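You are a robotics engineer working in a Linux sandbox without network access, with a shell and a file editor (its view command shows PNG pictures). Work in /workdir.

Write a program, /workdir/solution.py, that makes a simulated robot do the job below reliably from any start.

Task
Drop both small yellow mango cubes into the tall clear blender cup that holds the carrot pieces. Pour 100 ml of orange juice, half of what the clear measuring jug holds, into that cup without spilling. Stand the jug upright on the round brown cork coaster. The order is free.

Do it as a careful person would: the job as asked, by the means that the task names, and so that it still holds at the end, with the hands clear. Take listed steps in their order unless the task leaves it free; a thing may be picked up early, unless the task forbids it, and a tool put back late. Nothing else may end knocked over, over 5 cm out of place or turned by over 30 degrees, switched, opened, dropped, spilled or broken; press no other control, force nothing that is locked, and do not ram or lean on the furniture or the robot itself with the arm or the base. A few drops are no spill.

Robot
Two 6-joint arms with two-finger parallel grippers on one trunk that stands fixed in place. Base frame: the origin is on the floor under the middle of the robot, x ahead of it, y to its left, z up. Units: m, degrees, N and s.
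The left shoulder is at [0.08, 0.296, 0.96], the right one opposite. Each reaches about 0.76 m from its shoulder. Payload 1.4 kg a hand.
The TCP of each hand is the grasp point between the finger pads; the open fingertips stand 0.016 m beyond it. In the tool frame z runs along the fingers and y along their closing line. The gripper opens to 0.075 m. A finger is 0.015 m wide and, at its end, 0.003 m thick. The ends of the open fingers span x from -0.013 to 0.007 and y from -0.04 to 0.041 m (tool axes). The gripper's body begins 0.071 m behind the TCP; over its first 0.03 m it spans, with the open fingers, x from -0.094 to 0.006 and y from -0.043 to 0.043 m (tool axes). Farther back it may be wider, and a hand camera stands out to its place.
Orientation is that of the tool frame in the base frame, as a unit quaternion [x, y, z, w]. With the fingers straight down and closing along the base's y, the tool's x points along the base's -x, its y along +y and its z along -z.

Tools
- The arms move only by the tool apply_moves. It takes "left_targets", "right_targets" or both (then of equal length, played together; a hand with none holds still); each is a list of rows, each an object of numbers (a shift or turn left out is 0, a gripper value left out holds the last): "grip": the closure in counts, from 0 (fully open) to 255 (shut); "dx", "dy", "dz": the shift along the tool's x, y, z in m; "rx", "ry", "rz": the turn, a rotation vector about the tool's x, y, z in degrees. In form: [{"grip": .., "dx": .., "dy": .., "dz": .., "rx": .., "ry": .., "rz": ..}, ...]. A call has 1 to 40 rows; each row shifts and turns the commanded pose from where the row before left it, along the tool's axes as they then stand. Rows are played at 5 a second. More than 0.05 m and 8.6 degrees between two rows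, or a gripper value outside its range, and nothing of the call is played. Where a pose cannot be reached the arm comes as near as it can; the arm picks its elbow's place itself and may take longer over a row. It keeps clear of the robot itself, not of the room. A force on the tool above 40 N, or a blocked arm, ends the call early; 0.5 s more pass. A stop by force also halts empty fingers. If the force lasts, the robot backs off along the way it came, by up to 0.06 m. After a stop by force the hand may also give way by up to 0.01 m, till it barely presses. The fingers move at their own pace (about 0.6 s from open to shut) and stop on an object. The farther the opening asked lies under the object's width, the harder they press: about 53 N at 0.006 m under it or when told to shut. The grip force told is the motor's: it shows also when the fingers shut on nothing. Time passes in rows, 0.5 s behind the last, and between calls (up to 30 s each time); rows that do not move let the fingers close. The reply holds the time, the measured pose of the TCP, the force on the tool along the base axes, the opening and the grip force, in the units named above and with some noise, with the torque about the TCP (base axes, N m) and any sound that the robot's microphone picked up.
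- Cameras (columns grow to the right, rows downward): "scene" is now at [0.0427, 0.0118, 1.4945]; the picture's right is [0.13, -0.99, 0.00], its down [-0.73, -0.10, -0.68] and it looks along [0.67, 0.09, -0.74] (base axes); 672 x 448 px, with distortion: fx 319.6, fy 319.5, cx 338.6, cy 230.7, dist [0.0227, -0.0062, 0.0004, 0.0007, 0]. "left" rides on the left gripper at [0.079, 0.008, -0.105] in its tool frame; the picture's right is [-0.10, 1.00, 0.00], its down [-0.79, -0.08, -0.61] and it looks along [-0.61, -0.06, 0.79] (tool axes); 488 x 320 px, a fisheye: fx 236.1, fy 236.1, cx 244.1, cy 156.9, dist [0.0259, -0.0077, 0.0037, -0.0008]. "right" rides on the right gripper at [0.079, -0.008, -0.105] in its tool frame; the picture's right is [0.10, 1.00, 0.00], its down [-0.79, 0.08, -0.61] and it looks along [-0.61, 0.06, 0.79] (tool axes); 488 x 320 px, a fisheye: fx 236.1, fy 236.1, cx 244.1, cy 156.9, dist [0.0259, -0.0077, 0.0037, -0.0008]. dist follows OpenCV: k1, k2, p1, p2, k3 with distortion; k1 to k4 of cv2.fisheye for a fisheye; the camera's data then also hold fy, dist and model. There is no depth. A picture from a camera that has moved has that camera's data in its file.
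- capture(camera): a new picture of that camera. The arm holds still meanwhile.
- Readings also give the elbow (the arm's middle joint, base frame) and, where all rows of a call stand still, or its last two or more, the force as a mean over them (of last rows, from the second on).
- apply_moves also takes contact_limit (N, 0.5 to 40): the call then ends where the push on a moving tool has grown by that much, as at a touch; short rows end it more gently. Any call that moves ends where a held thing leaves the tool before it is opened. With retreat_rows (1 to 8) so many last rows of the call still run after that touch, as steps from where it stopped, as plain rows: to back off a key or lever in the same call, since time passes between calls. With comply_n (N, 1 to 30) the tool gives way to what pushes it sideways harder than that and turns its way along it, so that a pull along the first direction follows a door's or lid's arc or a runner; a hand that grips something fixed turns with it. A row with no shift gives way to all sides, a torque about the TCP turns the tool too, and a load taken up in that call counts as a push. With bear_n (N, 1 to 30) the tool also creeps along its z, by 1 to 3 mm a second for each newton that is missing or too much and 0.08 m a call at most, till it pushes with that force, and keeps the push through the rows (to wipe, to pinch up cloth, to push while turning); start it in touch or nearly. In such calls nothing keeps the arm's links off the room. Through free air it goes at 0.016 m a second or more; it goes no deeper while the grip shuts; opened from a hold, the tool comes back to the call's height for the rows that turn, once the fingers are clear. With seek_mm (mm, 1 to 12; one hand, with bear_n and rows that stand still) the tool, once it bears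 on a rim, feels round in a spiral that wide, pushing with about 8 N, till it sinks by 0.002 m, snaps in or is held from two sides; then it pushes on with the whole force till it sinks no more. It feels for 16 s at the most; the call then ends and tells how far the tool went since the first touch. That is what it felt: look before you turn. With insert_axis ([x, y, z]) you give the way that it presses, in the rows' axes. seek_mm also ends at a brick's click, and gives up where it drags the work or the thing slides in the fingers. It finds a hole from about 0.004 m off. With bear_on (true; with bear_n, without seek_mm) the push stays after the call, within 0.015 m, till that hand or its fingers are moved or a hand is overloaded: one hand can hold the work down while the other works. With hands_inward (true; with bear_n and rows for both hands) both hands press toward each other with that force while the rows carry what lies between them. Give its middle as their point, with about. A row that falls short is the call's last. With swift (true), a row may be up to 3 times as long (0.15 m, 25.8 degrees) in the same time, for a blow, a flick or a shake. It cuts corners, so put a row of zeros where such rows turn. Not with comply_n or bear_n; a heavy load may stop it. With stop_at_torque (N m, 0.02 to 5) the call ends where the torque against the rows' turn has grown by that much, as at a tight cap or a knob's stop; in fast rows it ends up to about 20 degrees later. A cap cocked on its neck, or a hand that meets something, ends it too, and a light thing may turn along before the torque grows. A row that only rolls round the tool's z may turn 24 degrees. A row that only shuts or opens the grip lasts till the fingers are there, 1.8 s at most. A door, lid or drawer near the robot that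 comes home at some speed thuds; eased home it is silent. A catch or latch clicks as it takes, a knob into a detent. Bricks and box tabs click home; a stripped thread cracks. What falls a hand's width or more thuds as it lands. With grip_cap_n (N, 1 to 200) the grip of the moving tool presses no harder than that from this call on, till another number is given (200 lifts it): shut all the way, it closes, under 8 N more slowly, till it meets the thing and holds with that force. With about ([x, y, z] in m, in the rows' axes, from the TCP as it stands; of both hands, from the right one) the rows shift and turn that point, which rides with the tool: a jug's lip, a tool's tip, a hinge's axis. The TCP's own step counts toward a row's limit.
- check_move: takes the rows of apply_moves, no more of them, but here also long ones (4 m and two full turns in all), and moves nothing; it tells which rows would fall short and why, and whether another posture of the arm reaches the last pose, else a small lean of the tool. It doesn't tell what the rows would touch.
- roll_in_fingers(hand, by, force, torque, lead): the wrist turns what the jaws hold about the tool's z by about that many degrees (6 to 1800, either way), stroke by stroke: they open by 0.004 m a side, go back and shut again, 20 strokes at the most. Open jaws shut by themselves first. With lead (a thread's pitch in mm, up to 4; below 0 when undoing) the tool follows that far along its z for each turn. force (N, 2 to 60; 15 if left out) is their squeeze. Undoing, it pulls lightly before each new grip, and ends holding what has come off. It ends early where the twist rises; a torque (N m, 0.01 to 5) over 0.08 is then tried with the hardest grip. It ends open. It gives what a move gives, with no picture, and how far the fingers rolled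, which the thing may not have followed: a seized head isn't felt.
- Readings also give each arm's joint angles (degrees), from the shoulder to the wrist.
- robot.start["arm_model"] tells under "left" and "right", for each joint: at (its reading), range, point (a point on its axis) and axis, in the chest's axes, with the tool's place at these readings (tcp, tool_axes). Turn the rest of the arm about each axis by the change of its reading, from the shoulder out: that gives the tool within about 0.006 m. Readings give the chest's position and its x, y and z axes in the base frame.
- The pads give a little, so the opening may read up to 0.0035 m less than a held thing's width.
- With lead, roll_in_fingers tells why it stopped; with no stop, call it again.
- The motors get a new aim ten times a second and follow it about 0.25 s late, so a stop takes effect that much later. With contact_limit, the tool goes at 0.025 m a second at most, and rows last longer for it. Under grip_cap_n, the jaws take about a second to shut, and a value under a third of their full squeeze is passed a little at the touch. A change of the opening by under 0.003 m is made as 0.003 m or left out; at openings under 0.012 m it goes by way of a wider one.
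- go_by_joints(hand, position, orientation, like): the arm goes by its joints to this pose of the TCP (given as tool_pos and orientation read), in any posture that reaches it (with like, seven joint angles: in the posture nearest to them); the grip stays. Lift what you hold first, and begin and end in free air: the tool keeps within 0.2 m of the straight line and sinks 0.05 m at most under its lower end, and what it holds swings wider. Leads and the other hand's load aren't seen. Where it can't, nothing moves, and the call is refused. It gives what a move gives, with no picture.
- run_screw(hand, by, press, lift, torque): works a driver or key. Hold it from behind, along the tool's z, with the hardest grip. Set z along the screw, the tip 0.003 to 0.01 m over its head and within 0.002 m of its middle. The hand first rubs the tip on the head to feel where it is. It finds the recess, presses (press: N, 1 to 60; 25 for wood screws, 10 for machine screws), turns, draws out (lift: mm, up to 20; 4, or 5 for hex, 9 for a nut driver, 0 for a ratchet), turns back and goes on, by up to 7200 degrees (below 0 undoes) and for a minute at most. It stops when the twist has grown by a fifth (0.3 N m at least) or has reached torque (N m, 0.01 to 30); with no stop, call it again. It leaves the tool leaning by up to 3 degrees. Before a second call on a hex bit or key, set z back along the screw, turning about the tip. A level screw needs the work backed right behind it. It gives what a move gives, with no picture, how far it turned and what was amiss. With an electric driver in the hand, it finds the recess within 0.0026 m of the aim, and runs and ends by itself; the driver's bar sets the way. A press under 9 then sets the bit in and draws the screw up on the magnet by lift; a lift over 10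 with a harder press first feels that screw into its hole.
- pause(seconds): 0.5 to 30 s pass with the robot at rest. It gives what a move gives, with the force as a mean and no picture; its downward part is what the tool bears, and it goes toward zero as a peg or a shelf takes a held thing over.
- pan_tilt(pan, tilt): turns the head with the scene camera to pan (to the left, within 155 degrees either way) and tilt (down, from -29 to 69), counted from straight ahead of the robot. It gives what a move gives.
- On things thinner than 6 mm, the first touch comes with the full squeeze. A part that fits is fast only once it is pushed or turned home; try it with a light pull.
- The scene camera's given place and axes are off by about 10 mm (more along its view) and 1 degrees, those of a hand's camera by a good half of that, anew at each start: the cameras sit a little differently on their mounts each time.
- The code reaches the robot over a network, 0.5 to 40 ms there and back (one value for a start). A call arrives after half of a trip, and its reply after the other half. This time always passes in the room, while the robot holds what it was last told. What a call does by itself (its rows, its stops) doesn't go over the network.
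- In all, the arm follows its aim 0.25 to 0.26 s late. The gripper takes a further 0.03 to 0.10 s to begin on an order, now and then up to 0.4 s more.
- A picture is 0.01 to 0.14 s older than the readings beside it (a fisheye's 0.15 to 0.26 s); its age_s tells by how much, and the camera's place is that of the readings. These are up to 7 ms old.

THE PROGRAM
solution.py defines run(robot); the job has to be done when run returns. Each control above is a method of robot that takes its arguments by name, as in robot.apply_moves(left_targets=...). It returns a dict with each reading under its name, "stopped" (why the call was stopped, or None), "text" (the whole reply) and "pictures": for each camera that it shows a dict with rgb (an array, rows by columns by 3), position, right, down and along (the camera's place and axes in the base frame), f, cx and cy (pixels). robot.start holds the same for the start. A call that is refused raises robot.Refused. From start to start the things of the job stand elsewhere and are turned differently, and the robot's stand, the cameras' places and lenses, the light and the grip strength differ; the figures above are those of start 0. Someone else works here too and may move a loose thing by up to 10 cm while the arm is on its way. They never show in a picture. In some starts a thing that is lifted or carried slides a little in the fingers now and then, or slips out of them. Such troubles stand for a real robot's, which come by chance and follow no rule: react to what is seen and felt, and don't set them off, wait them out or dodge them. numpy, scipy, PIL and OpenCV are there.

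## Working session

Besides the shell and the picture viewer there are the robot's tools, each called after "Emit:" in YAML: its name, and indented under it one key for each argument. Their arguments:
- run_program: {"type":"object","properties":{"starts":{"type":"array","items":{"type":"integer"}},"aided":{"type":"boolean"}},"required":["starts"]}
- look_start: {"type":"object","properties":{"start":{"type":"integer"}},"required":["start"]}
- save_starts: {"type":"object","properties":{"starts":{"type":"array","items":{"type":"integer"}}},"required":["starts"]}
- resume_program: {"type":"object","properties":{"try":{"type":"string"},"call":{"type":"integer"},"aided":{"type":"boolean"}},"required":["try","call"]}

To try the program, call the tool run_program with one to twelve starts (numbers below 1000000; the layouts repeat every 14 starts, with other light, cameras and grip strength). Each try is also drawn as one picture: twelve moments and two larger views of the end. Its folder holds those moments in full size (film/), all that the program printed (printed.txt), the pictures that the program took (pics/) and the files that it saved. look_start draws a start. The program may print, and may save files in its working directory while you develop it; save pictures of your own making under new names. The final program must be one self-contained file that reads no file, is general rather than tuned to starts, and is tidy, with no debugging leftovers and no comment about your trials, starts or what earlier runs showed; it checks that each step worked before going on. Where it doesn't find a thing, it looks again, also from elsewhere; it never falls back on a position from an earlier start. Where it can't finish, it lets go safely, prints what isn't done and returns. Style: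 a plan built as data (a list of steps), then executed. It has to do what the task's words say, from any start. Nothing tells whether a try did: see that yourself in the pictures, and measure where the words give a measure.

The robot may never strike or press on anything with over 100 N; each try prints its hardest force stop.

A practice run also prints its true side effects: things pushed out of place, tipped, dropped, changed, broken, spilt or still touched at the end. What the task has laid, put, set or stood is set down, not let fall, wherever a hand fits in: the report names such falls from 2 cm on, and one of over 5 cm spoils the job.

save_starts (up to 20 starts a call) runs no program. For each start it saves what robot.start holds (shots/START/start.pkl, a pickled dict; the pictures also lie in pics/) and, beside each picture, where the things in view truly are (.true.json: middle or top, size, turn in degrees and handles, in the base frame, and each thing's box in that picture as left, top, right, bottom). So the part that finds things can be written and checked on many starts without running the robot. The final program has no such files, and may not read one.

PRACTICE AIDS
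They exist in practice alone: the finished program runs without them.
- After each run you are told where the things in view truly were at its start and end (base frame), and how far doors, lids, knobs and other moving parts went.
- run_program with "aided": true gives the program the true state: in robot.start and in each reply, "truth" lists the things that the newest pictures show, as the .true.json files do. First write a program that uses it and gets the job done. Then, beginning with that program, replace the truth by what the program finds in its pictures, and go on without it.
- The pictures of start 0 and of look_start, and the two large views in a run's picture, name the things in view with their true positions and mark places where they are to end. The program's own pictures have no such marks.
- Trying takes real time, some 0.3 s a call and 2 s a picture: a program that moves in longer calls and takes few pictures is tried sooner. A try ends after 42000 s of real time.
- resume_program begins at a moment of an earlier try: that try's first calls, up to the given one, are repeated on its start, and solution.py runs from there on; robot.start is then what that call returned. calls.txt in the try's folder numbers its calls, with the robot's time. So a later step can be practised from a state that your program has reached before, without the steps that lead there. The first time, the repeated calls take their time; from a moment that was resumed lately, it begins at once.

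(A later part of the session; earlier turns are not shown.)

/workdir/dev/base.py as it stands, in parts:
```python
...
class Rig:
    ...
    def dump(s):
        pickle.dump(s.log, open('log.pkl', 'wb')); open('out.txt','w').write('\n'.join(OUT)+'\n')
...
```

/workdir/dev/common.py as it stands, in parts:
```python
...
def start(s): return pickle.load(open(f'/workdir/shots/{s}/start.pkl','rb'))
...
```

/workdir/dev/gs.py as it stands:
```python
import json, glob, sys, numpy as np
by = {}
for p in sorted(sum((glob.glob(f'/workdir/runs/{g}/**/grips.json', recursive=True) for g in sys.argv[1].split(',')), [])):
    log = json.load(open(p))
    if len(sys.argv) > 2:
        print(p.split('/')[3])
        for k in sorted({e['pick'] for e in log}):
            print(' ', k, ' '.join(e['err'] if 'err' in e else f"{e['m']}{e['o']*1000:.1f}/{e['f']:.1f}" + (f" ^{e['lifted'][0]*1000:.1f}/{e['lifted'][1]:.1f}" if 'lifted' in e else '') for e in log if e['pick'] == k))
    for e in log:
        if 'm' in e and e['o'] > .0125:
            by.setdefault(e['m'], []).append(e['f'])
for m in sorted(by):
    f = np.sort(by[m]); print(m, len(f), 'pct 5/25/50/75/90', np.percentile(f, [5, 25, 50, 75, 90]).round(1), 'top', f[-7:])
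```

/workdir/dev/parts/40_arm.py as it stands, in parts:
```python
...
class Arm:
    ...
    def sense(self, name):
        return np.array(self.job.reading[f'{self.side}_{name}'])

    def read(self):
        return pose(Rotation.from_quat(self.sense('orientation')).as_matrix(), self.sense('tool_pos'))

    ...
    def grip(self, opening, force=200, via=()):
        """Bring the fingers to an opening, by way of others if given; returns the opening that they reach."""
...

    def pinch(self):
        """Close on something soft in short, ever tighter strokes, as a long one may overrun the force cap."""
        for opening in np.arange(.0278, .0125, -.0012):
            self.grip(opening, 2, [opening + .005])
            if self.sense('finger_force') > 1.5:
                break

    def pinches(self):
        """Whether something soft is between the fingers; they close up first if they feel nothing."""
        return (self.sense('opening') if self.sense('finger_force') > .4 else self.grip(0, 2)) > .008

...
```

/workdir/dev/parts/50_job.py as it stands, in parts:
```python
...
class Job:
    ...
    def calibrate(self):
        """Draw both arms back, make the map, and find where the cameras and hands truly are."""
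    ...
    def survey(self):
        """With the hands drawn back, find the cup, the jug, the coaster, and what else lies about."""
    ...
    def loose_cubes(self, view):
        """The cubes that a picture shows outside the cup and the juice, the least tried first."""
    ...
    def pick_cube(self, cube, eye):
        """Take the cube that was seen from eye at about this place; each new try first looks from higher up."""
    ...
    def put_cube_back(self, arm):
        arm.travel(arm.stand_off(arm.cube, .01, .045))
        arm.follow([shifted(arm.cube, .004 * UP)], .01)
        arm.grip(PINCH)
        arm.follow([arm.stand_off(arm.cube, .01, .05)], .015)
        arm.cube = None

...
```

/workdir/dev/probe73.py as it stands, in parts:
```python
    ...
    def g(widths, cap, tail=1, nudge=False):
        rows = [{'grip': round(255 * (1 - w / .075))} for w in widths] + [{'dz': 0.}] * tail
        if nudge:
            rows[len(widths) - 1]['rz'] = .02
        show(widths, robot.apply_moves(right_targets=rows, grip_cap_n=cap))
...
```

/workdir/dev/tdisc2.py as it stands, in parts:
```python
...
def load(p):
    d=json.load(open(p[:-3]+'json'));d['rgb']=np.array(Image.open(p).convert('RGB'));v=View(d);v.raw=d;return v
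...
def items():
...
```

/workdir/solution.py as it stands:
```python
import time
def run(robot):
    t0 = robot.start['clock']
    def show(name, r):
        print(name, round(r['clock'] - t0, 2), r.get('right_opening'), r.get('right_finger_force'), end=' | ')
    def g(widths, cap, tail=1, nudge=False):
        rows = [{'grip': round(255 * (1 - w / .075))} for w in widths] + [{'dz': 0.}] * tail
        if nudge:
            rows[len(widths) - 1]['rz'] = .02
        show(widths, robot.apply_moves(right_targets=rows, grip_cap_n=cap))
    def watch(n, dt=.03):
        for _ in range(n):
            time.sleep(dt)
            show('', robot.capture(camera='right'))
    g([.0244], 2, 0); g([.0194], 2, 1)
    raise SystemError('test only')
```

```bash
cd /workdir; cp dev/old/solution_final_d.py solution.py; find runs -name grips.json | sort; cd dev; for g in $(find ../runs -name grips.json | cut -d/ -f3 | cut -d_ -f1 | sort -u); do echo "== $g"; python gs.py "${g}_*"; done; cat ../runs/035_start40/printed.txt; cat ../runs/035_start40/solution.py; echo; cat ../runs/036_start40/printed.txt | head -20; cat ../runs/036_start40/solution.py | head -40
```

```text
runs/042_start40/grips.json
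runs/042_start43/grips.json
runs/042_start46/grips.json
runs/043_start40/grips.json
runs/043_start43/grips.json
runs/043_start46/grips.json
runs/043_start48/grips.json
runs/044_start40/grips.json
runs/044_start43/grips.json
runs/044_start46/grips.json
runs/044_start48/grips.json
runs/045_start40/grips.json
runs/045_start43/grips.json
runs/045_start46/grips.json
runs/045_start48/grips.json
runs/046_start37/grips.json
runs/046_start38/grips.json
runs/046_start39/grips.json
runs/046_start41/grips.json
runs/046_start44/grips.json
runs/046_start49/grips.json
== 042
A 29 pct 5/25/50/75/90 [2.8 4.2 5.1 5.9 6.7] top [6.  6.1 6.5 6.7 6.8 7.1 7.8]
B 31 pct 5/25/50/75/90 [0.8 2.7 4.5 5.4 6.9] top [ 6.1  6.4  6.4  6.9  7.3 10.4 12.7]
C 30 pct 5/25/50/75/90 [1.7 2.4 3.4 4.3 4.8] top [4.4 4.6 4.7 4.8 4.8 6.4 6.4]
D 30 pct 5/25/50/75/90 [1.6 1.9 2.9 6.7 8.2] top [ 7.5  7.9  8.   8.1  8.7  8.8 10. ]
== 043
C 156 pct 5/25/50/75/90 [2.4 3.2 3.9 5.2 6.4] top [ 7.3  7.4  8.7  8.9  9.   9.6 10.2]
== 044
A 134 pct 5/25/50/75/90 [2.  3.2 4.7 6.2 6.7] top [7.1 7.1 7.1 7.2 7.3 7.4 7.8]
== 045
E 141 pct 5/25/50/75/90 [1.6 1.9 2.5 3.9 4.6] top [5.8 5.8 5.8 5.9 6.4 7.4 8.7]
== 046
E 33 pct 5/25/50/75/90 [1.8 2.  2.9 3.8 4.6] top [3.9 4.1 4.3 4.7 5.1 5.1 5.7]
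back 33 pct 5/25/50/75/90 [1.4 1.9 2.8 3.7 4.3] top [3.9 4.  4.1 4.4 4.4 5.1 5.3]
over 33 pct 5/25/50/75/90 [1.3 1.8 2.7 3.6 4.6] top [3.8 4.1 4.6 4.6 4.7 5.5 5.9]
air 200 0.004 +0.1/1.1 +0.0/1.2 -0.3/1.3 +0.7/1.2 -0.5/1.3 +0.5/1.1 -0.6/1.4 +0.4/1.3 +0.4/1.5 +0.3/1.4 +0.2/1.3 +0.2/1.3 +0.1/1.2 +0.3/1.3 -0.1/1.2 -0.2/1.1
air 200 0.007 -0.2/1.5 -0.2/1.6 -0.3/1.1 -0.1/1.5 -0.2/1.6 -0.3/1.3 -0.4/1.5 -0.2/1.6 -0.4/1.3 -0.2/1.5 -0.3/1.8 -0.4/1.3 -0.2/1.5 -0.3/1.6 -0.4/1.3 -0.4/1.5
air 9 0.004 +0.7/1.4 +1.7/1.1 -1.4/1.1 +0.7/1.2 +1.4/1.4 -0.5/1.1 +0.5/1.1 +1.5/1.6 +0.4/1.3 +1.4/1.3 -0.6/1.2 +0.2/1.1 -0.2/1.4 +0.5/1.1 +1.5/1.4 -0.4/1.1
air 9 0.007 +0.7/1.5 -0.5/1.6 +0.5/1.1 +0.4/1.5 +0.6/1.2 -0.3/1.3 -0.1/1.5 +0.9/1.6 +0.9/1.5 +0.8/1.6 +0.8/1.5 -0.1/1.5 -0.2/1.6 +0.8/1.5 +1.0/1.5 +0.9/1.6
air 5 0.004 +0.9/1.3 -1.0/1.3 +0.8/1.4 -1.2/1.5 +0.9/1.3 -1.1/1.4 +0.7/1.1 -1.2/1.3 +0.9/1.4 +0.3/1.3 +1.3/1.2 +1.2/1.7 -0.7/1.1 +0.5/1.2 +0.2/1.5 -1.5/1.4
27.0:27.5/0.1 25.8:26.2/0.0 24.6:25.1/0.1 23.4:24.0/0.0 22.2:21.9/2.5
26.7:27.0/0.2 25.5:25.9/0.0 24.3:24.6/0.0 23.1:23.2/0.1 21.9:21.9/1.5 20.7:19.4/8.0
26.4:26.5/0.1 25.2:25.4/0.0 24.0:24.3/0.1 22.8:22.7/0.1 21.6:21.3/0.6 20.4:20.8/2.0 19.2:19.7/7.3
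26.1:25.9/0.2 24.9:24.8/0.1 23.7:23.8/0.0 22.5:22.7/0.1 21.3:21.3/2.9
25.8:25.4/0.0 24.6:24.3/0.0 23.4:23.2/0.0 22.2:21.9/0.1 21.0:20.5/0.2 19.8:19.4/0.1 18.6:18.6/0.1 17.4:17.0/0.0 16.2:16.7/4.9
25.5:25.7/0.0 24.3:24.6/0.1 23.1:23.5/0.0 21.9:21.3/0.1 20.7:20.3/0.0 19.5:19.2/0.0 18.3:18.1/0.0 17.1:17.0/0.1 15.9:16.2/2.8
25.2:25.1/0.1 24.0:24.3/0.1 22.8:23.2/0.1 21.6:21.1/0.1 20.4:20.8/0.0 19.2:19.2/0.1 18.0:18.4/0.1 16.8:17.5/0.0 15.6:16.2/0.0 14.4:14.0/0.0 13.2:12.7/0.1 12.0:12.4/0.0
24.9:25.4/0.1 23.7:24.3/0.0 22.5:22.4/0.0 21.3:21.3/0.1 20.1:20.3/0.1 18.9:19.2/0.1 17.7:17.3/0.2 16.5:16.2/0.2 15.3:15.1/0.1 14.1:13.8/0.1 12.9:12.7/0.1
import numpy as np
def run(robot):
    def g(widths, cap, tail=1):
        rows = [{'grip': round(255 * (1 - w / .075))} for w in widths] + [{'dz': 0.}] * tail
        return robot.apply_moves(right_targets=rows, grip_cap_n=cap)
    t = robot.start['clock']
    for cap, back in ((200, .004), (200, .007), (9, .004), (9, .007), (5, .004)):
        out = []
        for w in np.tile(np.arange(.042, .034, -.001), 2):
            r = g([w + back, w], cap)
            out.append(f"{(r['right_opening']-w)*1000:+.1f}/{r['clock']-t:.1f}")
            t = r['clock']
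        print('air', cap, back, ' '.join(out))
    for k in range(8):
        out = []
        for w in np.arange(.027 - k * .0003, .012, -.0012):
            r = g([w + .004, w], 200)
            out.append(f"{w*1000:.1f}:{r['right_opening']*1000:.1f}/{r['right_finger_force']:.1f}")
            if r['right_finger_force'] > 2.2:
                break
        print(' '.join(out))
        g([.046], 200)

[-9.5, -2.1, -2.4] [0.7068, -0.2362, 0.9563]
def run(robot):
    print(robot.start['right_force'], robot.start['right_tool_pos'])
    robot.capture(camera='right')
```

```bash
cd /workdir; python - <<'E'
import json,glob,numpy as np
errs=[];n=0
for p in sorted(glob.glob('runs/04[56]_*/grips.json')):
    for e in json.load(open(p)):
        if 'seq' in e:
            s=e['seq']
            if n%14==0: print(' '.join(f'{a*1e3:.1f}:{o*1e3:.1f}/{f:.1f}' for a,o,f in s))
            n+=1
            errs+=[(o-a)*1e3 for a,o,f in s[1:] if f<.3 and a>.0235]
print(len(errs)); print(np.histogram(errs,np.arange(-2.1,2.5,.3)))
E
cat runs/041_start40/solution.py | head -20; cat runs/034_start40/solution.py
```

```text
27.8:27.0/0.0 26.6:27.0/0.0 25.4:24.0/0.1 24.2:23.0/0.0 23.0:21.9/0.0 21.8:20.0/0.5 20.6:21.1/0.1 19.4:18.6/4.0
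27.8:26.7/0.0 26.6:25.7/0.0 25.4:23.2/0.2 24.2:23.2/0.0 23.0:22.4/0.0 21.8:20.5/0.9 20.6:19.7/1.9
27.8:26.7/0.1 26.6:25.7/0.1 25.4:24.6/0.1 24.2:22.7/0.1 23.0:21.6/0.1 21.8:20.8/0.0 20.6:20.0/0.9 19.4:18.6/4.3
27.8:27.6/0.0 26.6:25.4/0.0 25.4:24.5/0.0 24.2:23.6/0.1 23.0:21.4/0.0 21.8:20.5/0.1 20.6:19.5/0.2 19.4:18.9/0.5 18.2:17.7/4.2
27.8:27.0/0.1 26.6:26.0/0.1 25.4:23.9/0.0 24.2:23.2/0.0 23.0:22.0/0.0 21.8:21.1/0.0 20.6:19.2/0.1 19.4:18.3/0.0 18.2:17.0/0.0 17.0:16.1/0.3 15.8:15.2/1.2 14.6:13.9/0.1 13.4:12.1/0.1
27.8:28.2/0.0 26.6:24.8/0.1 25.4:23.9/0.1 24.2:22.9/0.6 23.0:22.3/1.5 21.8:21.4/5.3
27.8:26.3/0.1 26.6:24.5/0.1 25.4:24.5/0.0 24.2:23.4/0.0 23.0:22.3/0.1 21.8:20.5/0.5 20.6:21.6/0.1 19.4:19.1/3.4
27.8:27.4/0.0 26.6:27.4/0.1 25.4:24.1/0.0 24.2:23.0/0.1 23.0:22.3/1.7
27.8:27.3/0.0 26.6:25.2/0.1 25.4:24.4/0.1 24.2:23.2/0.2 23.0:22.6/1.9
27.8:26.7/0.1 26.6:25.8/0.1 25.4:23.8/0.1 24.2:23.2/0.8 23.0:22.6/1.9
27.8:28.4/0.0 26.6:25.2/0.1 25.4:24.4/0.0 24.2:23.2/0.2 23.0:22.6/1.5 21.8:21.5/4.1
391
(array([ 14,  30,  88, 101, 101,  26,   3,   5,  13,   3,   1,   0,   0,
         0,   0]), array([-2.1000000e+00, -1.8000000e+00, -1.5000000e+00, -1.2000000e+00,
       -9.0000000e-01, -6.0000000e-01, -3.0000000e-01,  4.4408921e-16,
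        3.0000000e-01,  6.0000000e-01,  9.0000000e-01,  1.2000000e+00,
        1.5000000e+00,  1.8000000e+00,  2.1000000e+00,  2.4000000e+00]))
import numpy as np
WANT, COUNT, SIDE = 10, 2, 'right'
def run(robot):
    def g(widths, cap, tail=1):
        rows = [{'grip': round(255 * (1 - w / .075))} for w in widths] + [{'dz': 0.}] * tail
        return robot.apply_moves(**{SIDE + '_targets': rows}, grip_cap_n=cap)
    for k in range(COUNT):
        w = .0285 - .0003 * k
        while w > .012:
            r = g([w + .007, w], 200)
            f = r[SIDE + '_finger_force']
            if f > .3 or w < .022:
                print(f"{w*1000:.1f}:{r[SIDE+'_opening']*1000:.1f}/{f:.1f}", end=' ')
            if f > WANT - 2:
                break
            w -= min(.0015, (WANT - f) / 3500)
        print('|', end=' ')
        if w <= .012:
            break
        g([.046], 200)
import numpy as np
def run(robot):
    def g(widths, cap, tail=1):
        rows = [{'grip': round(255 * (1 - w / .075))} for w in widths] + [{'dz': 0.}] * tail
        r = robot.apply_moves(right_targets=rows, grip_cap_n=cap)
        return r
    via = list(np.arange(.0324, .012, -.00324))
    ways = {'stepped3': (via + [0], 3), 'shut1': ([0], 1), 'shut3': ([0], 3), 'to20cap3': ([.020], 3), 'to19cap1': ([.019], 1)}
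    out = {n: [] for n in ways}
    t = robot.start['clock']
    for k in range(20):
        for name, (w, cap) in ways.items():
            r = g(w, cap)
            out[name].append(f"{r['right_opening']*1000:.1f}/{r['right_finger_force']:.1f}/{r['clock']-t:.1f}")
            if r['right_opening'] < .005:
                break
            t = g([.046], 200)['clock']
        else:
            continue
        break
    for n in ways:
        print(n, ' '.join(out[n]))
```

```bash
cd /workdir; cat > dev/airtest.py <<'E'
import json, numpy as np
def run(robot):
    log = {}
    t = robot.start['clock']
    for cap, back in ((2, 17), (2, 20), (2, 22), (2, 13), (200, 13), (200, 17), (200, 24)):
        out = log[f'{cap}/{back}'] = []
        for c in range(150, 206, 2):
            rows = [{'grip': c - back}, {'grip': c}, {'dz': 0.}]
            r = robot.apply_moves(left_targets=rows, right_targets=rows, grip_cap_n=cap)
            out.append((c, r['left_opening'], r['right_opening'], r['clock'] - t))
            t = r['clock']
    json.dump(log, open('air.json', 'w'))
    raise SystemError('test only')
E
cp dev/airtest.py solution.py
```

```text
(no output)
```

Emit:
resume_program:
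  try: "059_start73"
  call: 9

```text
start 73: the program crashed; ended at 292 s after 196 calls; force stops 0; side effects: none; picture: runs/067_start73/film.png
truly, at the start (base frame, m): mango piece middle [0.603, -0.217, 0.933], turned 136.0 degrees; blender cup middle [0.53, -0.051, 0.995], turned -90.0 degrees; mango piece middle [0.614, -0.34, 0.932], turned 119.0 degrees; measuring jug middle [0.428, 0.115, 0.972], turned -114.0 degrees; coaster middle [0.5, -0.231, 0.903], turned 102.0 degrees; top island utensil unit drawer middle [0.552, 0.28, 0.78], slid to 0.0 (shut 0.0, open 0.475); carrot piece middle [0.521, -0.046, 0.938], turned -39.0 degrees; carrot piece middle [0.548, -0.04, 0.964], turned 22.0 degrees; carrot piece middle [0.523, -0.057, 0.961], turned -5.0 degrees; carrot piece middle [0.523, -0.064, 0.985], turned 64.0 degrees; carrot piece middle [0.522, -0.051, 0.915], turned 5.0 degrees; mango middle [0.729, 0.302, 0.926], turned -21.0 degrees; carrot piece middle [0.544, -0.047, 0.914], turned 5.0 degrees; carrot piece middle [0.542, -0.066, 0.941], turned 12.0 degrees
truly, at the end (base frame, m): mango piece middle [0.603, -0.217, 0.933], turned 136.0 degrees; blender cup middle [0.53, -0.051, 0.995], turned -90.0 degrees; mango piece middle [0.614, -0.34, 0.932], turned 119.0 degrees; measuring jug middle [0.428, 0.115, 0.972], turned -114.0 degrees; coaster middle [0.5, -0.231, 0.903], turned 102.0 degrees
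truly, parts that move: top island utensil unit drawer slides from 0 (shut) to 475 (open) mm: 0 at the start, 0 to 0 on the way, 0 at the end
Traceback (most recent call last):
  File "solution.py", line 13, in run
    raise SystemError('test only')
SystemError: test only
```

```bash
cd /workdir; cp dev/old/solution_final_d.py solution.py; cat > dev/air.py <<'E'
import json,glob,numpy as np
log=json.load(open(sorted(glob.glob('/workdir/runs/*/air.json'))[-1]))
for k,v in log.items():
    v=np.array(v);aim=75*(1-v[:,0]/255)
    print(k,'time %.2f'%v[1:,3].mean())
    for s in (1,2):
        e=v[:,s]*1e3-aim
        print('  ',' '.join('%+.1f'%x for x in e),' sd %.2f worst step %.1f'%(e.std(),np.diff(e).min()))
E
python dev/air.py
```

```text
2/17 time 1.56
   -0.8 -1.3 -1.7 -1.1 -0.7 -2.0 -1.5 -0.6 -2.0 -1.4 -0.8 -1.4 -0.4 -1.0 -1.2 -1.6 -0.9 -1.4 -0.5 -1.0 -1.2 -0.6 -2.1 -1.6 -1.9 +0.8 -0.7 -1.1  sd 0.60 worst step -1.5
   -0.8 -1.2 -1.5 -1.1 -1.5 -0.9 +0.6 -0.9 +0.8 -0.6 -1.0 -1.4 -1.7 -1.1 -0.5 -1.1 -1.3 -0.7 -1.3 -0.5 -0.9 -1.1 -0.5 -1.1 -1.4 -0.5 -2.0 +0.7  sd 0.66 worst step -1.5
2/20 time 1.49
   -0.2 -0.5 +0.1 -0.5 +0.1 -0.4 +0.1 -1.2 -1.6 -1.0 -0.5 +0.1 -1.2 +0.3 +0.1 -1.3 +0.3 -0.3 -0.8 -0.2 -1.5 -0.9 -0.3 +0.2 -0.3 +0.0 -0.6 +0.0  sd 0.55 worst step -1.3
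   -0.3 +0.3 +0.1 -0.5 -0.8 -0.5 -1.2 -1.5 +0.0 -0.3 +0.3 -0.2 +0.4 +0.2 -1.3 +0.5 -0.1 -0.4 -0.8 -0.2 -0.5 -1.1 -1.4 -1.1 -0.5 -2.0 -1.4 +0.2  sd 0.65 worst step -1.5
2/22 time 1.51
   -0.8 +0.7 -0.6 -0.0 -0.3 +0.3 +0.8 +0.6 +0.0 +0.6 +0.3 +0.9 +0.4 +0.8 +0.8 -0.8 +0.7 -0.6 -2.1 +0.5 +0.1 +0.7 +0.5 +0.0 -0.5 -0.8 +0.7 +0.4  sd 0.69 worst step -1.5
   +0.3 -0.1 +0.5 -0.0 -0.3 -0.9 +0.8 +0.2 -0.1 +0.3 +0.3 +0.9 +0.4 -2.1 +0.4 +0.0 +0.6 +0.2 -0.1 -0.7 -2.0 +0.5 -0.8 +0.7 -0.6 -2.0 -0.2 +0.4  sd 0.81 worst step -2.5
2/13 time 1.37
   +0.5 -1.7 +0.9 -1.6 -1.9 +0.6 -1.6 -2.0 +0.7 -2.1 -0.5 -1.8 -0.1 -0.6 -2.0 -0.5 -1.8 +0.9 -1.7 +0.8 -1.7 -2.0 -0.5 -1.9 -0.3 -1.6 -2.2 +0.5  sd 1.09 worst step -2.8
   +0.5 -1.8 +0.7 -1.7 +0.8 -0.1 +0.4 +0.1 -0.4 -1.8 -0.0 +0.6 -1.9 +0.6 -2.0 +0.6 -1.8 +0.9 -1.6 -2.1 -0.5 +1.0 +0.5 -1.9 +0.6 -1.6 -0.1 +0.7  sd 1.11 worst step -2.6
200/13 time 1.21
   -0.3 +0.3 -0.3 +0.3 +0.1 -0.4 +0.1 -0.2 +0.2 -0.2 +0.4 -0.1 -0.4 +0.3 -0.0 -0.5 +0.4 +0.1 -0.5 -0.3 +0.3 -0.3 -0.3 +0.2 -0.5 +0.1 -0.2 +0.4  sd 0.30 worst step -0.7
   -0.3 +0.3 -0.1 -0.5 +0.1 -0.1 +0.4 +0.1 -0.3 +0.3 -0.0 -0.4 +0.2 -0.2 +0.4 -0.3 +0.3 +0.1 -0.3 +0.3 -0.1 -0.4 +0.2 -0.4 +0.2 -0.4 +0.2 -0.1  sd 0.28 worst step -0.6
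200/17 time 1.42
   -0.5 +0.1 -0.3 +0.3 -0.0 +0.6 +0.0 -0.2 +0.4 -0.2 -0.5 +0.1 -0.3 +0.3 -0.0 +0.5 -0.1 -0.4 +0.2 -0.2 +0.4 +0.1 -0.5 +0.0 -0.3 +0.3 -0.1 -0.4  sd 0.31 worst step -0.6
   +0.0 -0.4 +0.4 -0.1 -0.3 +0.3 -0.2 +0.4 +0.0 -0.3 +0.3 -0.2 +0.4 -0.0 -0.4 +0.1 -0.4 +0.2 -0.1 -0.5 +0.1 -0.3 +0.3 -0.1 +0.5 +0.0 -0.2 +0.4  sd 0.29 worst step -0.5
200/24 time 1.50
   -0.3 +0.3 -0.1 +0.5 +0.1 -0.4 +0.1 -0.2 +0.4 +0.0 -0.4 +0.2 -0.1 +0.5 -0.0 -0.5 +0.1 -0.3 +0.3 -0.2 +0.4 +0.2 -0.1 +0.4 -0.2 -0.5 +0.1 -0.3  sd 0.30 worst step -0.6
   +0.5 -0.1 -0.3 +0.3 -0.0 +0.6 +0.0 -0.4 +0.2 -0.2 +0.4 -0.1 -0.4 +0.2 -0.2 +0.3 -0.1 -0.6 +0.0 -0.3 +0.3 -0.1 -0.5 +0.0 -0.3 +0.3 -0.1 +0.5  sd 0.32 worst step -0.6
```

```bash
cd /workdir/dev; python - <<'E'
p='parts/40_arm.py'; s=open(p).read()
old=s[s.index("    def pinch(self):"):s.index("    def pinches(self):")]
new='''    def pinch(self):
        """Close on something soft in short strokes. A stroke overruns its aim, so each aims where the last ended."""
        opening = .0278
        while opening > .0125:
            reached = self.grip(opening, 2, [opening + .005])
            if self.sense('finger_force') > 1.5:
                break
            opening = min(opening - .0003, reached + .0003)

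'''
open(p,'w').write(s.replace(old,new))
E
cat > probe73b.py <<'E'
def run(robot):
    opening = .0203
    while opening > .0125:
        r = robot.apply_moves(right_targets=[{'grip': round(255 * (1 - w / .075))} for w in (opening + .005, opening)] + [{'dz': 0.}], grip_cap_n=2)
        print(f"{opening*1e3:.1f}:{r['right_opening']*1e3:.1f}/{r['right_finger_force']}", end=' ')
        if r['right_finger_force'] > 1.5:
            break
        opening = min(opening - .0003, r['right_opening'] + .0003)
    raise SystemError('test only')
E
cp probe73b.py ../solution.py
```

```text
(no output)
```

Emit:
resume_program:
  try: "059_start73"
  call: 54

```text
start 73: the program crashed; ended at 79 s after 1 calls; force stops 0; side effects: mango cube is still touched; picture: runs/068_start73/film.png
truly, at the start (base frame, m): mango piece middle [0.603, -0.217, 0.933], turned 136.0 degrees; blender cup middle [0.53, -0.051, 0.995], turned -90.0 degrees; mango piece middle [0.614, -0.34, 0.932], turned 119.0 degrees; measuring jug middle [0.428, 0.115, 0.972], turned -114.0 degrees; coaster middle [0.5, -0.231, 0.903], turned 102.0 degrees; top island utensil unit drawer middle [0.552, 0.28, 0.78], slid to 0.0 (shut 0.0, open 0.475); carrot piece middle [0.521, -0.046, 0.938], turned -39.0 degrees; carrot piece middle [0.548, -0.04, 0.964], turned 22.0 degrees; carrot piece middle [0.523, -0.057, 0.961], turned -5.0 degrees; carrot piece middle [0.523, -0.064, 0.985], turned 64.0 degrees; carrot piece middle [0.522, -0.051, 0.915], turned 5.0 degrees; mango middle [0.729, 0.302, 0.926], turned -21.0 degrees; carrot piece middle [0.544, -0.047, 0.914], turned 5.0 degrees; carrot piece middle [0.542, -0.066, 0.941], turned 12.0 degrees
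truly, at the end (base frame, m): mango piece middle [0.534, -0.028, 0.985], turned 172.0 degrees; blender cup middle [0.53, -0.051, 0.995], turned -90.0 degrees; mango piece middle [0.613, -0.34, 0.932], turned 118.0 degrees; measuring jug middle [0.428, 0.115, 0.972], turned -114.0 degrees; coaster middle [0.5, -0.231, 0.903], turned 102.0 degrees; banana peel middle [0.732, -0.216, 0.936], turned -90.0 degrees; foot end of the peeled banana middle [0.738, -0.258, 0.942], turned 104.0 degrees; lower middle banana chunk middle [0.774, -0.25, 0.94], turned 104.0 degrees; chopping board middle [0.78, -0.263, 0.911], turned -90.0 degrees; upper middle banana chunk middle [0.811, -0.241, 0.938], turned 104.0 degrees; banana tip middle [0.849, -0.228, 0.936], turned 104.0 degrees; vegetable peeler middle [0.807, -0.54, 0.943], turned -150.0 degrees; carrot piece middle [0.523, -0.064, 0.985], turned 64.0 degrees; glass dish middle [0.856, -0.492, 0.934], turned -85.0 degrees; carrot piece middle [0.523, -0.057, 0.961], turned -5.0 degrees; carrot piece middle [0.522, -0.051, 0.915], turned 5.0 degrees
truly, parts that move: top island utensil unit drawer slides from 0 (shut) to 475 (open) mm: 0 at the start, 0 to 0 on the way, 0 at the end
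20.3:19.5/2.4 Traceback (most recent call last):
  File "<frozen runpy>", line 203, in _run_module_as_main
  File "<frozen runpy>", line 88, in _run_code
  File "solution.py", line 9, in run
    raise SystemError('test only')
SystemError: test only
```

```bash
cd /workdir/dev; cat parts/*.py > ../solution.py; python lint.py; cat lint.py | head -20
```

```text
unused set() long []
import ast,glob,builtins,symtable
src=''.join(open(f).read() for f in sorted(glob.glob('/workdir/dev/parts/*.py')));t=ast.parse(src)
own={}
for c in [n for n in t.body if isinstance(n,ast.ClassDef)]:
    own[c.name]={n.name for n in c.body if isinstance(n,ast.FunctionDef)}|{n.attr for n in ast.walk(c) if isinstance(n,ast.Attribute) and isinstance(n.ctx,ast.Store) and getattr(n.value,'id','')=='self'}
    for n in ast.walk(c):
        if isinstance(n,ast.Attribute) and getattr(n.value,'id','')=='self' and n.attr not in own[c.name]: print('no attr',c.name,n.attr,n.lineno)
for n in ast.walk(t):
    if isinstance(n,ast.Attribute):
        k={'arm':'Arm','other':'Arm','job':'Job','Job':'Job','view':'View','kin':'Kinematics','map':'Map'}.get(getattr(n.value,'id',getattr(n.value,'attr','')))
        if k and n.attr not in own[k]|({'read'} if k=='View' else set()): print('no attr',k,n.attr,n.lineno)
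top=symtable.symtable(src,'s','exec');names={s.get_name() for s in top.get_symbols() if s.is_assigned() or s.is_imported() or s.is_namespace()}
def walk(tb):
    for s in tb.get_symbols():
        if s.is_global() and s.is_referenced() and s.get_name() not in names and not hasattr(builtins,s.get_name()): print('undefined',s.get_name(),tb.get_name())
    for c in tb.get_children(): walk(c)
walk(top)
used={n.id for n in ast.walk(t) if isinstance(n,ast.Name) and isinstance(n.ctx,ast.Load)}|{n.attr for n in ast.walk(t) if isinstance(n,ast.Attribute) and isinstance(n.ctx,ast.Load)}
print('unused',(names|set().union(*own.values()))-used-{'run','__init__'},'long',[i+1 for i,l in enumerate(src.split('\n')) if len(l)>120])
```

```bash
cd /workdir/dev; cat > gripstatsF.py <<'E'


# ---- practice only: many pinches of the cubes
PICKS, ROUNDS = 10, 4
def run(robot):
    import json
    job, log = Job(robot), []
    job.calibrate()
    seq, plain, grip0 = [], Arm.pinch, Arm.grip
    def grip(arm, opening, force=200, via=()):
        o = grip0(arm, opening, force, via)
        seq.append((float(opening), o, float(arm.sense('finger_force'))))
        return o
    Arm.grip = grip
    def pinch(arm):
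        for i in range(ROUNDS):
            if i:
                arm.grip(PINCH)
            t = job.reading['clock']
            seq.clear()
            plain(arm)
            log.append(dict(pick=pick, m='F', seq=list(seq), o=float(arm.sense('opening')), f=float(arm.sense('finger_force')), t=job.reading['clock'] - t))
            if log[-1]['f'] < 1:
                break
    Arm.pinch = pinch
    for pick in range(PICKS):
        try:
            view = job.survey()
            job.tried = []
            cubes = sorted(job.loose_cubes(view), key=lambda p: p[0])
            job.pick_cube(cubes[pick % len(cubes)], view.T[:3, 3])
            arm = next(arm for arm in job.arms if arm.cube is not None)
            log[-1]['lifted'] = float(arm.sense('opening')), float(arm.sense('finger_force'))
            job.put_cube_back(arm)
        except Exception as e:
            log.append(dict(pick=pick, err=repr(e)))
            for arm in job.arms:
                arm.cube = None
        json.dump(log, open('grips.json', 'w'))
    raise SystemError('test only')
E
cat parts/*.py gripstatsF.py > ../solution.py
```

```text
(no output)
```

Emit:
run_program:
  starts: [73,40,43,46]

```text
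start 73: the program crashed; ended at 864 s after 571 calls; force stops 0; side effects: none; picture: runs/069_start73/film.png
truly, at the start (base frame, m): mango piece middle [0.603, -0.217, 0.933], turned 136.0 degrees; blender cup middle [0.53, -0.051, 0.995], turned -90.0 degrees; mango piece middle [0.614, -0.34, 0.932], turned 119.0 degrees; measuring jug middle [0.428, 0.115, 0.972], turned -114.0 degrees; coaster middle [0.5, -0.231, 0.903], turned 102.0 degrees; top island utensil unit drawer middle [0.552, 0.28, 0.78], slid to 0.0 (shut 0.0, open 0.475); carrot piece middle [0.521, -0.046, 0.938], turned -39.0 degrees; carrot piece middle [0.548, -0.04, 0.964], turned 22.0 degrees; carrot piece middle [0.523, -0.057, 0.961], turned -5.0 degrees; carrot piece middle [0.523, -0.064, 0.985], turned 64.0 degrees; carrot piece middle [0.522, -0.051, 0.915], turned 5.0 degrees; mango middle [0.729, 0.302, 0.926], turned -21.0 degrees; carrot piece middle [0.544, -0.047, 0.914], turned 5.0 degrees; carrot piece middle [0.542, -0.066, 0.941], turned 12.0 degrees
truly, at the end (base frame, m): mango piece middle [0.606, -0.228, 0.933], turned 137.0 degrees; blender cup middle [0.53, -0.051, 0.995], turned -90.0 degrees; mango piece middle [0.606, -0.323, 0.932], turned 120.0 degrees; measuring jug middle [0.428, 0.115, 0.972], turned -114.0 degrees; coaster middle [0.5, -0.231, 0.903], turned 102.0 degrees; banana peel middle [0.732, -0.216, 0.936], turned -90.0 degrees; foot end of the peeled banana middle [0.738, -0.256, 0.942], turned 103.0 degrees; lower middle banana chunk middle [0.775, -0.249, 0.94], turned 103.0 degrees; chopping board middle [0.78, -0.263, 0.911], turned -90.0 degrees; upper middle banana chunk middle [0.811, -0.24, 0.938], turned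 103.0 degrees; banana tip middle [0.85, -0.229, 0.936], turned 103.0 degrees; carrot piece middle [0.523, -0.064, 0.985], turned 64.0 degrees; carrot piece middle [0.523, -0.057, 0.961], turned -5.0 degrees; carrot piece middle [0.548, -0.04, 0.964], turned 22.0 degrees; carrot piece middle [0.522, -0.051, 0.915], turned 5.0 degrees; carrot piece middle [0.521, -0.046, 0.938], turned -39.0 degrees
truly, parts that move: top island utensil unit drawer slides from 0 (shut) to 475 (open) mm: 0 at the start, 0 to 0 on the way, 0 at the end
Traceback (most recent call last):
  File "solution.py", line 1653, in run
    raise SystemError('test only')
SystemError: test only

start 40: the program crashed; ended at 874 s after 561 calls; force stops 0; side effects: none; picture: runs/069_start40/film.png
truly, at the start (base frame, m): mango piece middle [0.644, -0.175, 0.933], turned 59.0 degrees; blender cup middle [0.58, 0.049, 0.995], turned -90.0 degrees; mango piece middle [0.717, -0.244, 0.932], turned 142.0 degrees; measuring jug middle [0.618, 0.231, 0.972], turned 108.0 degrees; coaster middle [0.428, 0.021, 0.903], turned 15.0 degrees; top island utensil unit drawer middle [0.602, 0.38, 0.78], slid to 0.0 (shut 0.0, open 0.475); carrot piece middle [0.571, 0.054, 0.938], turned -39.0 degrees; carrot piece middle [0.572, 0.049, 0.915], turned 5.0 degrees; carrot piece middle [0.573, 0.043, 0.961], turned -5.0 degrees; carrot piece middle [0.594, 0.053, 0.914], turned 5.0 degrees; carrot piece middle [0.598, 0.06, 0.964], turned 22.0 degrees; right island crockery cupboard door middle [0.404, -0.319, 0.511], turned to 0.0 degrees (shut 0.0, open 108.0); carrot piece middle [0.573, 0.036, 0.985], turned 64.0 degrees; carrot piece middle [0.592, 0.034, 0.941], turned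 12.0 degrees; second island utensil unit drawer middle [0.602, 0.38, 0.636], slid to 0.0 (shut 0.0, open 0.475)
truly, at the end (base frame, m): mango piece middle [0.639, -0.183, 0.933], turned 55.0 degrees; blender cup middle [0.58, 0.049, 0.995], turned -90.0 degrees; mango piece middle [0.721, -0.241, 0.932], turned 158.0 degrees; measuring jug middle [0.618, 0.231, 0.972], turned 108.0 degrees; coaster middle [0.428, 0.021, 0.903], turned 15.0 degrees; foot end of the peeled banana middle [0.787, -0.155, 0.942], turned 103.0 degrees; banana peel middle [0.782, -0.116, 0.936], turned -91.0 degrees; lower middle banana chunk middle [0.824, -0.149, 0.94], turned 103.0 degrees; chopping board middle [0.83, -0.163, 0.911], turned -90.0 degrees; upper middle banana chunk middle [0.861, -0.14, 0.938], turned 103.0 degrees; banana tip middle [0.9, -0.129, 0.936], turned 103.0 degrees; vegetable peeler middle [0.857, -0.44, 0.943], turned -150.0 degrees; glass dish middle [0.906, -0.392, 0.934], turned -85.0 degrees; carrot peeling middle [0.922, -0.396, 0.927], turned -74.0 degrees; carrot piece middle [0.573, 0.036, 0.985], turned 64.0 degrees; carrot piece middle [0.573, 0.043, 0.961], turned -5.0 degrees
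truly, parts that move: top island utensil unit drawer slides from 0 (shut) to 475 (open) mm: 0 at the start, 0 to 0 on the way, 0 at the end; right island crockery cupboard door turns from 0 (shut) to 108 (open) degrees: 0 at the start, 0 to 0 on the way, 0 at the end; second island utensil unit drawer slides from 0 (shut) to 475 (open) mm: 0 at the start, 0 to 0 on the way, 0 at the end
Traceback (most recent call last):
  File "solution.py", line 1653, in run
    raise SystemError('test only')
SystemError: test only

start 43: the program crashed; ended at 878 s after 595 calls; force stops 0; side effects: none; picture: runs/069_start43/film.png
truly, at the start (base frame, m): mango piece middle [0.606, -0.175, 0.933], turned 140.0 degrees; blender cup middle [0.53, -0.051, 0.995], turned -90.0 degrees; mango piece middle [0.655, -0.339, 0.932], turned 11.0 degrees; measuring jug middle [0.523, 0.139, 0.972], turned -130.0 degrees; coaster middle [0.412, -0.193, 0.903], turned 45.0 degrees; top island utensil unit drawer middle [0.552, 0.28, 0.78], slid to 0.0 (shut 0.0, open 0.475); carrot piece middle [0.521, -0.046, 0.938], turned -39.0 degrees; carrot piece middle [0.548, -0.04, 0.964], turned 22.0 degrees; carrot piece middle [0.523, -0.057, 0.961], turned -5.0 degrees; carrot piece middle [0.523, -0.064, 0.985], turned 64.0 degrees; carrot piece middle [0.522, -0.051, 0.915], turned 5.0 degrees; mango middle [0.729, 0.302, 0.926], turned -21.0 degrees; carrot piece middle [0.544, -0.047, 0.914], turned 5.0 degrees; carrot piece middle [0.542, -0.066, 0.941], turned 12.0 degrees
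truly, at the end (base frame, m): mango piece middle [0.614, -0.184, 0.933], turned 138.0 degrees; blender cup middle [0.53, -0.051, 0.995], turned -90.0 degrees; mango piece middle [0.666, -0.35, 0.932], turned 15.0 degrees; measuring jug middle [0.523, 0.139, 0.972], turned -130.0 degrees; coaster middle [0.412, -0.193, 0.903], turned 45.0 degrees; foot end of the peeled banana middle [0.737, -0.256, 0.942], turned 103.0 degrees; banana peel middle [0.732, -0.216, 0.936], turned -90.0 degrees; lower middle banana chunk middle [0.774, -0.249, 0.94], turned 103.0 degrees; chopping board middle [0.78, -0.263, 0.911], turned -90.0 degrees; upper middle banana chunk middle [0.811, -0.24, 0.938], turned 103.0 degrees; banana tip middle [0.85, -0.229, 0.936], turned 103.0 degrees; vegetable peeler middle [0.807, -0.54, 0.943], turned -150.0 degrees; glass dish middle [0.856, -0.492, 0.934], turned -85.0 degrees; carrot peeling middle [0.872, -0.496, 0.927], turned -74.0 degrees; carrot piece middle [0.542, -0.066, 0.941], turned 12.0 degrees; carrot piece middle [0.523, -0.064, 0.985], turned 64.0 degrees
truly, parts that move: top island utensil unit drawer slides from 0 (shut) to 475 (open) mm: 0 at the start, 0 to 0 on the way, 0 at the end
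Traceback (most recent call last):
  File "solution.py", line 1653, in run
    raise SystemError('test only')
SystemError: test only

start 46: the program crashed; ended at 880 s after 555 calls; force stops 0; side effects: none; picture: runs/069_start46/film.png
truly, at the start (base frame, m): mango piece middle [0.615, -0.049, 0.933], turned -33.0 degrees; blender cup middle [0.53, 0.099, 0.995], turned -90.0 degrees; mango piece middle [0.685, -0.208, 0.932], turned -95.0 degrees; measuring jug middle [0.587, 0.267, 0.972], turned 89.0 degrees; coaster middle [0.453, -0.196, 0.903], turned -85.0 degrees; carrot piece middle [0.521, 0.104, 0.938], turned -39.0 degrees; carrot piece middle [0.523, 0.086, 0.985], turned 64.0 degrees; carrot piece middle [0.523, 0.093, 0.961], turned -5.0 degrees; carrot piece middle [0.548, 0.11, 0.964], turned 22.0 degrees; carrot piece middle [0.522, 0.099, 0.915], turned 5.0 degrees; carrot piece middle [0.544, 0.103, 0.914], turned 5.0 degrees; carrot piece middle [0.542, 0.084, 0.941], turned 12.0 degrees; top island utensil unit drawer middle [0.552, 0.43, 0.78], slid to 0.0 (shut 0.0, open 0.475)
truly, at the end (base frame, m): mango piece middle [0.608, -0.046, 0.933], turned -32.0 degrees; blender cup middle [0.53, 0.099, 0.995], turned -90.0 degrees; mango piece middle [0.679, -0.208, 0.932], turned -92.0 degrees; measuring jug middle [0.587, 0.267, 0.972], turned 89.0 degrees; coaster middle [0.453, -0.196, 0.903], turned -85.0 degrees; foot end of the peeled banana middle [0.737, -0.105, 0.942], turned 103.0 degrees; banana peel middle [0.732, -0.066, 0.936], turned -90.0 degrees; lower middle banana chunk middle [0.774, -0.099, 0.94], turned 103.0 degrees; chopping board middle [0.78, -0.113, 0.911], turned -90.0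 degrees; upper middle banana chunk middle [0.811, -0.09, 0.938], turned 103.0 degrees; banana tip middle [0.85, -0.079, 0.936], turned 103.0 degrees; vegetable peeler middle [0.807, -0.39, 0.943], turned -150.0 degrees; glass dish middle [0.856, -0.342, 0.934], turned -85.0 degrees; carrot piece middle [0.523, 0.086, 0.985], turned 64.0 degrees; carrot piece middle [0.523, 0.093, 0.961], turned -5.0 degrees; carrot middle [0.823, 0.085, 0.912], turned -160.0 degrees
truly, parts that move: top island utensil unit drawer slides from 0 (shut) to 475 (open) mm: 0 at the start, 0 to 0 on the way, 0 at the end
Traceback (most recent call last):
  File "solution.py", line 1653, in run
    raise SystemError('test only')
SystemError: test only
```

```bash
cd /workdir/dev; cat parts/*.py > ../solution.py; R=$(ls ../runs | tail -1 | cut -d_ -f1); python gs.py "${R}_*" v
```

```text
069_start40
  0 F20.8/1.9 F20.5/2.2 F20.8/1.6 F20.5/2.3 ^20.5/2.7
  1 F20.8/2.3 F21.6/2.3 F21.3/4.1 F20.8/2.2 ^20.8/2.4
  2 F20.3/2.2 F19.7/2.4 F19.2/2.1 F18.9/3.1 ^18.6/2.3
  3 F20.3/2.4 F20.8/5.3 F20.5/6.6 F20.8/4.5 ^20.8/4.9
  4 F20.5/2.7 F19.7/2.1 F19.4/2.1 F19.7/1.6 ^19.7/1.3
  5 F21.9/1.7 F21.3/4.0 F21.9/1.9 F21.9/1.9 ^21.9/1.3
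  6 F19.2/3.0 F19.2/3.1 F11.9/0.0 Trouble('the fingers did not get the mango cube')
  7 F21.1/3.5 F21.3/1.7 F21.1/2.9 F20.8/3.4 ^20.8/3.2
  8 F19.2/2.3 F18.9/3.2 F19.2/1.7 F19.2/2.5 ^19.2/2.3
  9 F20.0/2.3 F21.6/3.0 F21.9/1.6 F21.6/3.3 ^21.6/3.1
069_start43
  0 F16.4/1.6 F14.9/2.0 F12.1/0.0 Trouble('the fingers did not get the mango cube')
  1 F22.0/1.6 F19.8/3.0 F20.1/2.6 F20.1/2.3 ^20.1/2.8
  2 F20.1/2.7 F20.1/2.7 F20.8/3.5 F21.1/1.7 ^21.1/1.9
  3 F18.9/2.6 F18.6/3.3 F18.6/3.5 F19.2/2.2 ^19.2/1.4
  4 F22.9/1.8 F22.9/1.6 F22.6/3.1 F22.3/2.0 ^22.3/2.5
  5 F20.1/2.5 F22.3/1.6 F21.1/6.5 F20.8/2.2 ^20.8/1.6
  6 F16.7/1.9 F16.7/3.1 F16.4/2.9 F16.4/2.1 ^16.4/2.6
  7 F22.3/2.0 F19.8/1.7 F19.5/2.2 F19.8/1.9 Trouble('the fingers did not get the mango cube')
  8 F17.4/2.4 F17.0/3.2 F17.0/2.6 F14.9/2.6 ^14.9/2.9
  9 F18.0/2.9 F17.7/2.6 F18.0/2.5 F16.4/7.1 ^16.4/6.4
069_start46
  0 F22.0/3.6 F22.3/1.8 F22.7/1.8 F22.3/2.8 ^22.3/2.3
  1 F21.6/1.6 F22.0/1.6 F21.2/1.7 F20.9/3.3 ^20.9/2.8
  2 F23.0/1.6 F22.3/1.6 F22.0/3.5 F22.3/2.4 Trouble('the fingers did not get the mango cube')
  3 F22.0/2.2 F22.0/1.6 F21.6/1.9 F21.2/2.7 ^21.2/2.3
  4 F21.2/2.9 F20.9/2.6 F21.2/1.8 F20.9/1.9 ^20.9/2.3
  5 F19.8/2.9 F19.8/3.4 F20.2/1.6 F19.8/2.6 ^19.8/2.0
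  6 F17.3/2.1 F16.9/3.6 F17.3/2.6 F18.4/1.6 Trouble('the fingers did not get the mango cube')
  7 F19.4/2.6 F19.8/1.8 F19.4/2.5 F19.4/1.8 ^19.4/1.8
  8 F22.0/2.3 F22.3/1.6 F22.0/1.9 F22.3/1.6 Trouble('the fingers did not get the mango cube')
  9 F20.9/2.5 F21.2/2.0 F20.2/3.9 F20.9/2.9 ^20.9/2.9
069_start73
  0 F21.6/1.7 F19.7/1.8 F19.4/3.8 F20.2/2.1 ^20.2/1.1
  1 F21.0/2.8 F21.0/1.9 F20.8/3.0 F21.1/1.9 ^21.1/2.6
  2 F22.2/2.3 F22.2/2.5 F20.3/5.4 F19.2/2.4 ^19.2/2.4
  3 F21.8/2.0 F21.3/4.2 F22.1/2.1 F21.8/2.3 ^21.8/2.0
  4 F17.8/2.6 F17.4/2.9 F17.4/2.1 F13.8/2.4 ^13.8/2.0
  5 F22.1/1.6 F21.8/2.5 F22.1/1.6 F21.8/1.7 ^21.8/2.4
  6 F21.1/2.7 F20.6/2.5 F21.3/1.8 F21.0/3.0 ^21.0/3.1
  7 F22.1/2.2 F21.9/3.0 F21.9/2.3 F22.2/1.8 ^22.2/1.8
  8 F15.0/2.8 F17.1/2.7 F19.8/5.1 F20.3/2.6 ^20.3/2.9
  9 F21.8/2.2 F21.8/2.9 F21.9/1.7 F21.9/1.9 ^21.9/2.0
F 156 pct 5/25/50/75/90 [1.6 1.9 2.3 2.9 3.5] top [4.5 5.1 5.3 5.4 6.5 6.6 7.1]
```

```bash
cd /workdir/dev; python - <<'E'
import json,glob
for p in sorted(glob.glob('/workdir/runs/04[2-6]_*/grips.json')+glob.glob('/workdir/runs/069*/grips.json')):
    log=json.load(open(p));out=[]
    for k in sorted({e['pick'] for e in log}):
        es=[e for e in log if e['pick']==k];g=[e for e in es if e.get('m') in list('ABCDEF')]
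        err=[e['err'] for e in es if 'err' in e]
        if g: out.append(('%.1f'%g[-1]['f'])+('LOST(%.0f)'%(g[-1]['o']*1e3) if err else ''))
        else: out.append('err')
    print(p.split('/')[3],' '.join(out))
E
grep -h "mango" ../runs/04[7-9]_*/printed.txt ../runs/05[49]_*/printed.txt | sort | uniq -c; grep -l "mango" ../runs/04[7-9]_*/printed.txt ../runs/05[49]_*/printed.txt; grep -c "did not get the mango\|slipped out" ../runs/0[23]*/printed.txt | grep -v ":0"
```

```text
042_start40 4.9 2.0 7.3 5.9 1.7 5.4
042_start43 0.1LOST(1) 4.2 4.2 7.3 5.1 2.5
042_start46 1.7 7.9 4.7 3.1 3.7 2.9
043_start40 5.8 5.4 2.7 5.2 2.5 6.5 5.7 3.2
043_start43 5.1 3.1 6.5 5.6 3.5 3.6 5.2 2.5
043_start46 2.3LOST(22) 3.1 5.1 2.3 3.6 5.6 5.2 8.9
043_start48 6.4 0.1LOST(12) 2.4 2.5 3.8 4.2 4.2 0.0LOST(13)
044_start40 43.4LOST(0) 5.2 3.1LOST(19) 7.1 5.1 6.2 3.7 6.7
044_start43 0.0LOST(1) 6.5 3.0 3.6 1.7 2.4 2.1LOST(0) 7.8
044_start46 0.0LOST(0) 3.0 2.3 6.7 3.0 2.4 3.3 2.5
044_start48 2.6LOST(0) 39.0LOST(0) 4.2 6.9 0.1LOST(0) 7.0 3.1 5.0
045_start40 1.9 2.8 1.9 2.0 0.1LOST(13) 1.9 0.0LOST(12) 2.5
045_start43 3.1 4.2 2.4 4.4 0.1LOST(12) 2.6 1.8 1.7
045_start46 4.3 2.7 2.2 2.2 0.1LOST(13) 2.5 1.9 5.3
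045_start48 1.9 0.0LOST(12) 4.5 1.6LOST(22) 1.7 3.7 1.6 2.4
046_start37 2.3 2.2 2.4 2.0 2.4 3.2
046_start38 1.7 4.7 3.0 2.3 2.9 1.8
046_start39 2.9 1.9 2.6 5.1 3.7 3.0
046_start41 3.2 1.8 1.9 1.9 3.8 4.3
046_start44 3.9 2.3 1.9 4.1 3.1 3.9
046_start49 err 5.1 err 5.7 err 1.7
069_start40 2.3 2.2 3.1 4.5 1.6 1.9 0.0LOST(12) 3.4 2.5 3.3
069_start43 0.0LOST(12) 2.3 1.7 2.2 2.0 2.2 2.1 1.9LOST(20) 2.6 7.1
069_start46 2.8 3.3 2.4LOST(22) 2.7 1.9 2.6 1.6LOST(18) 1.8 1.6LOST(22) 2.9
069_start73 2.1 1.9 2.4 2.3 2.4 1.7 3.0 1.8 2.6 1.9
      2 Trying to drop both mango cubes into the blender cup: the fingers did not get the mango cube.
../runs/048_start52/printed.txt
../runs/049_start63/printed.txt
```

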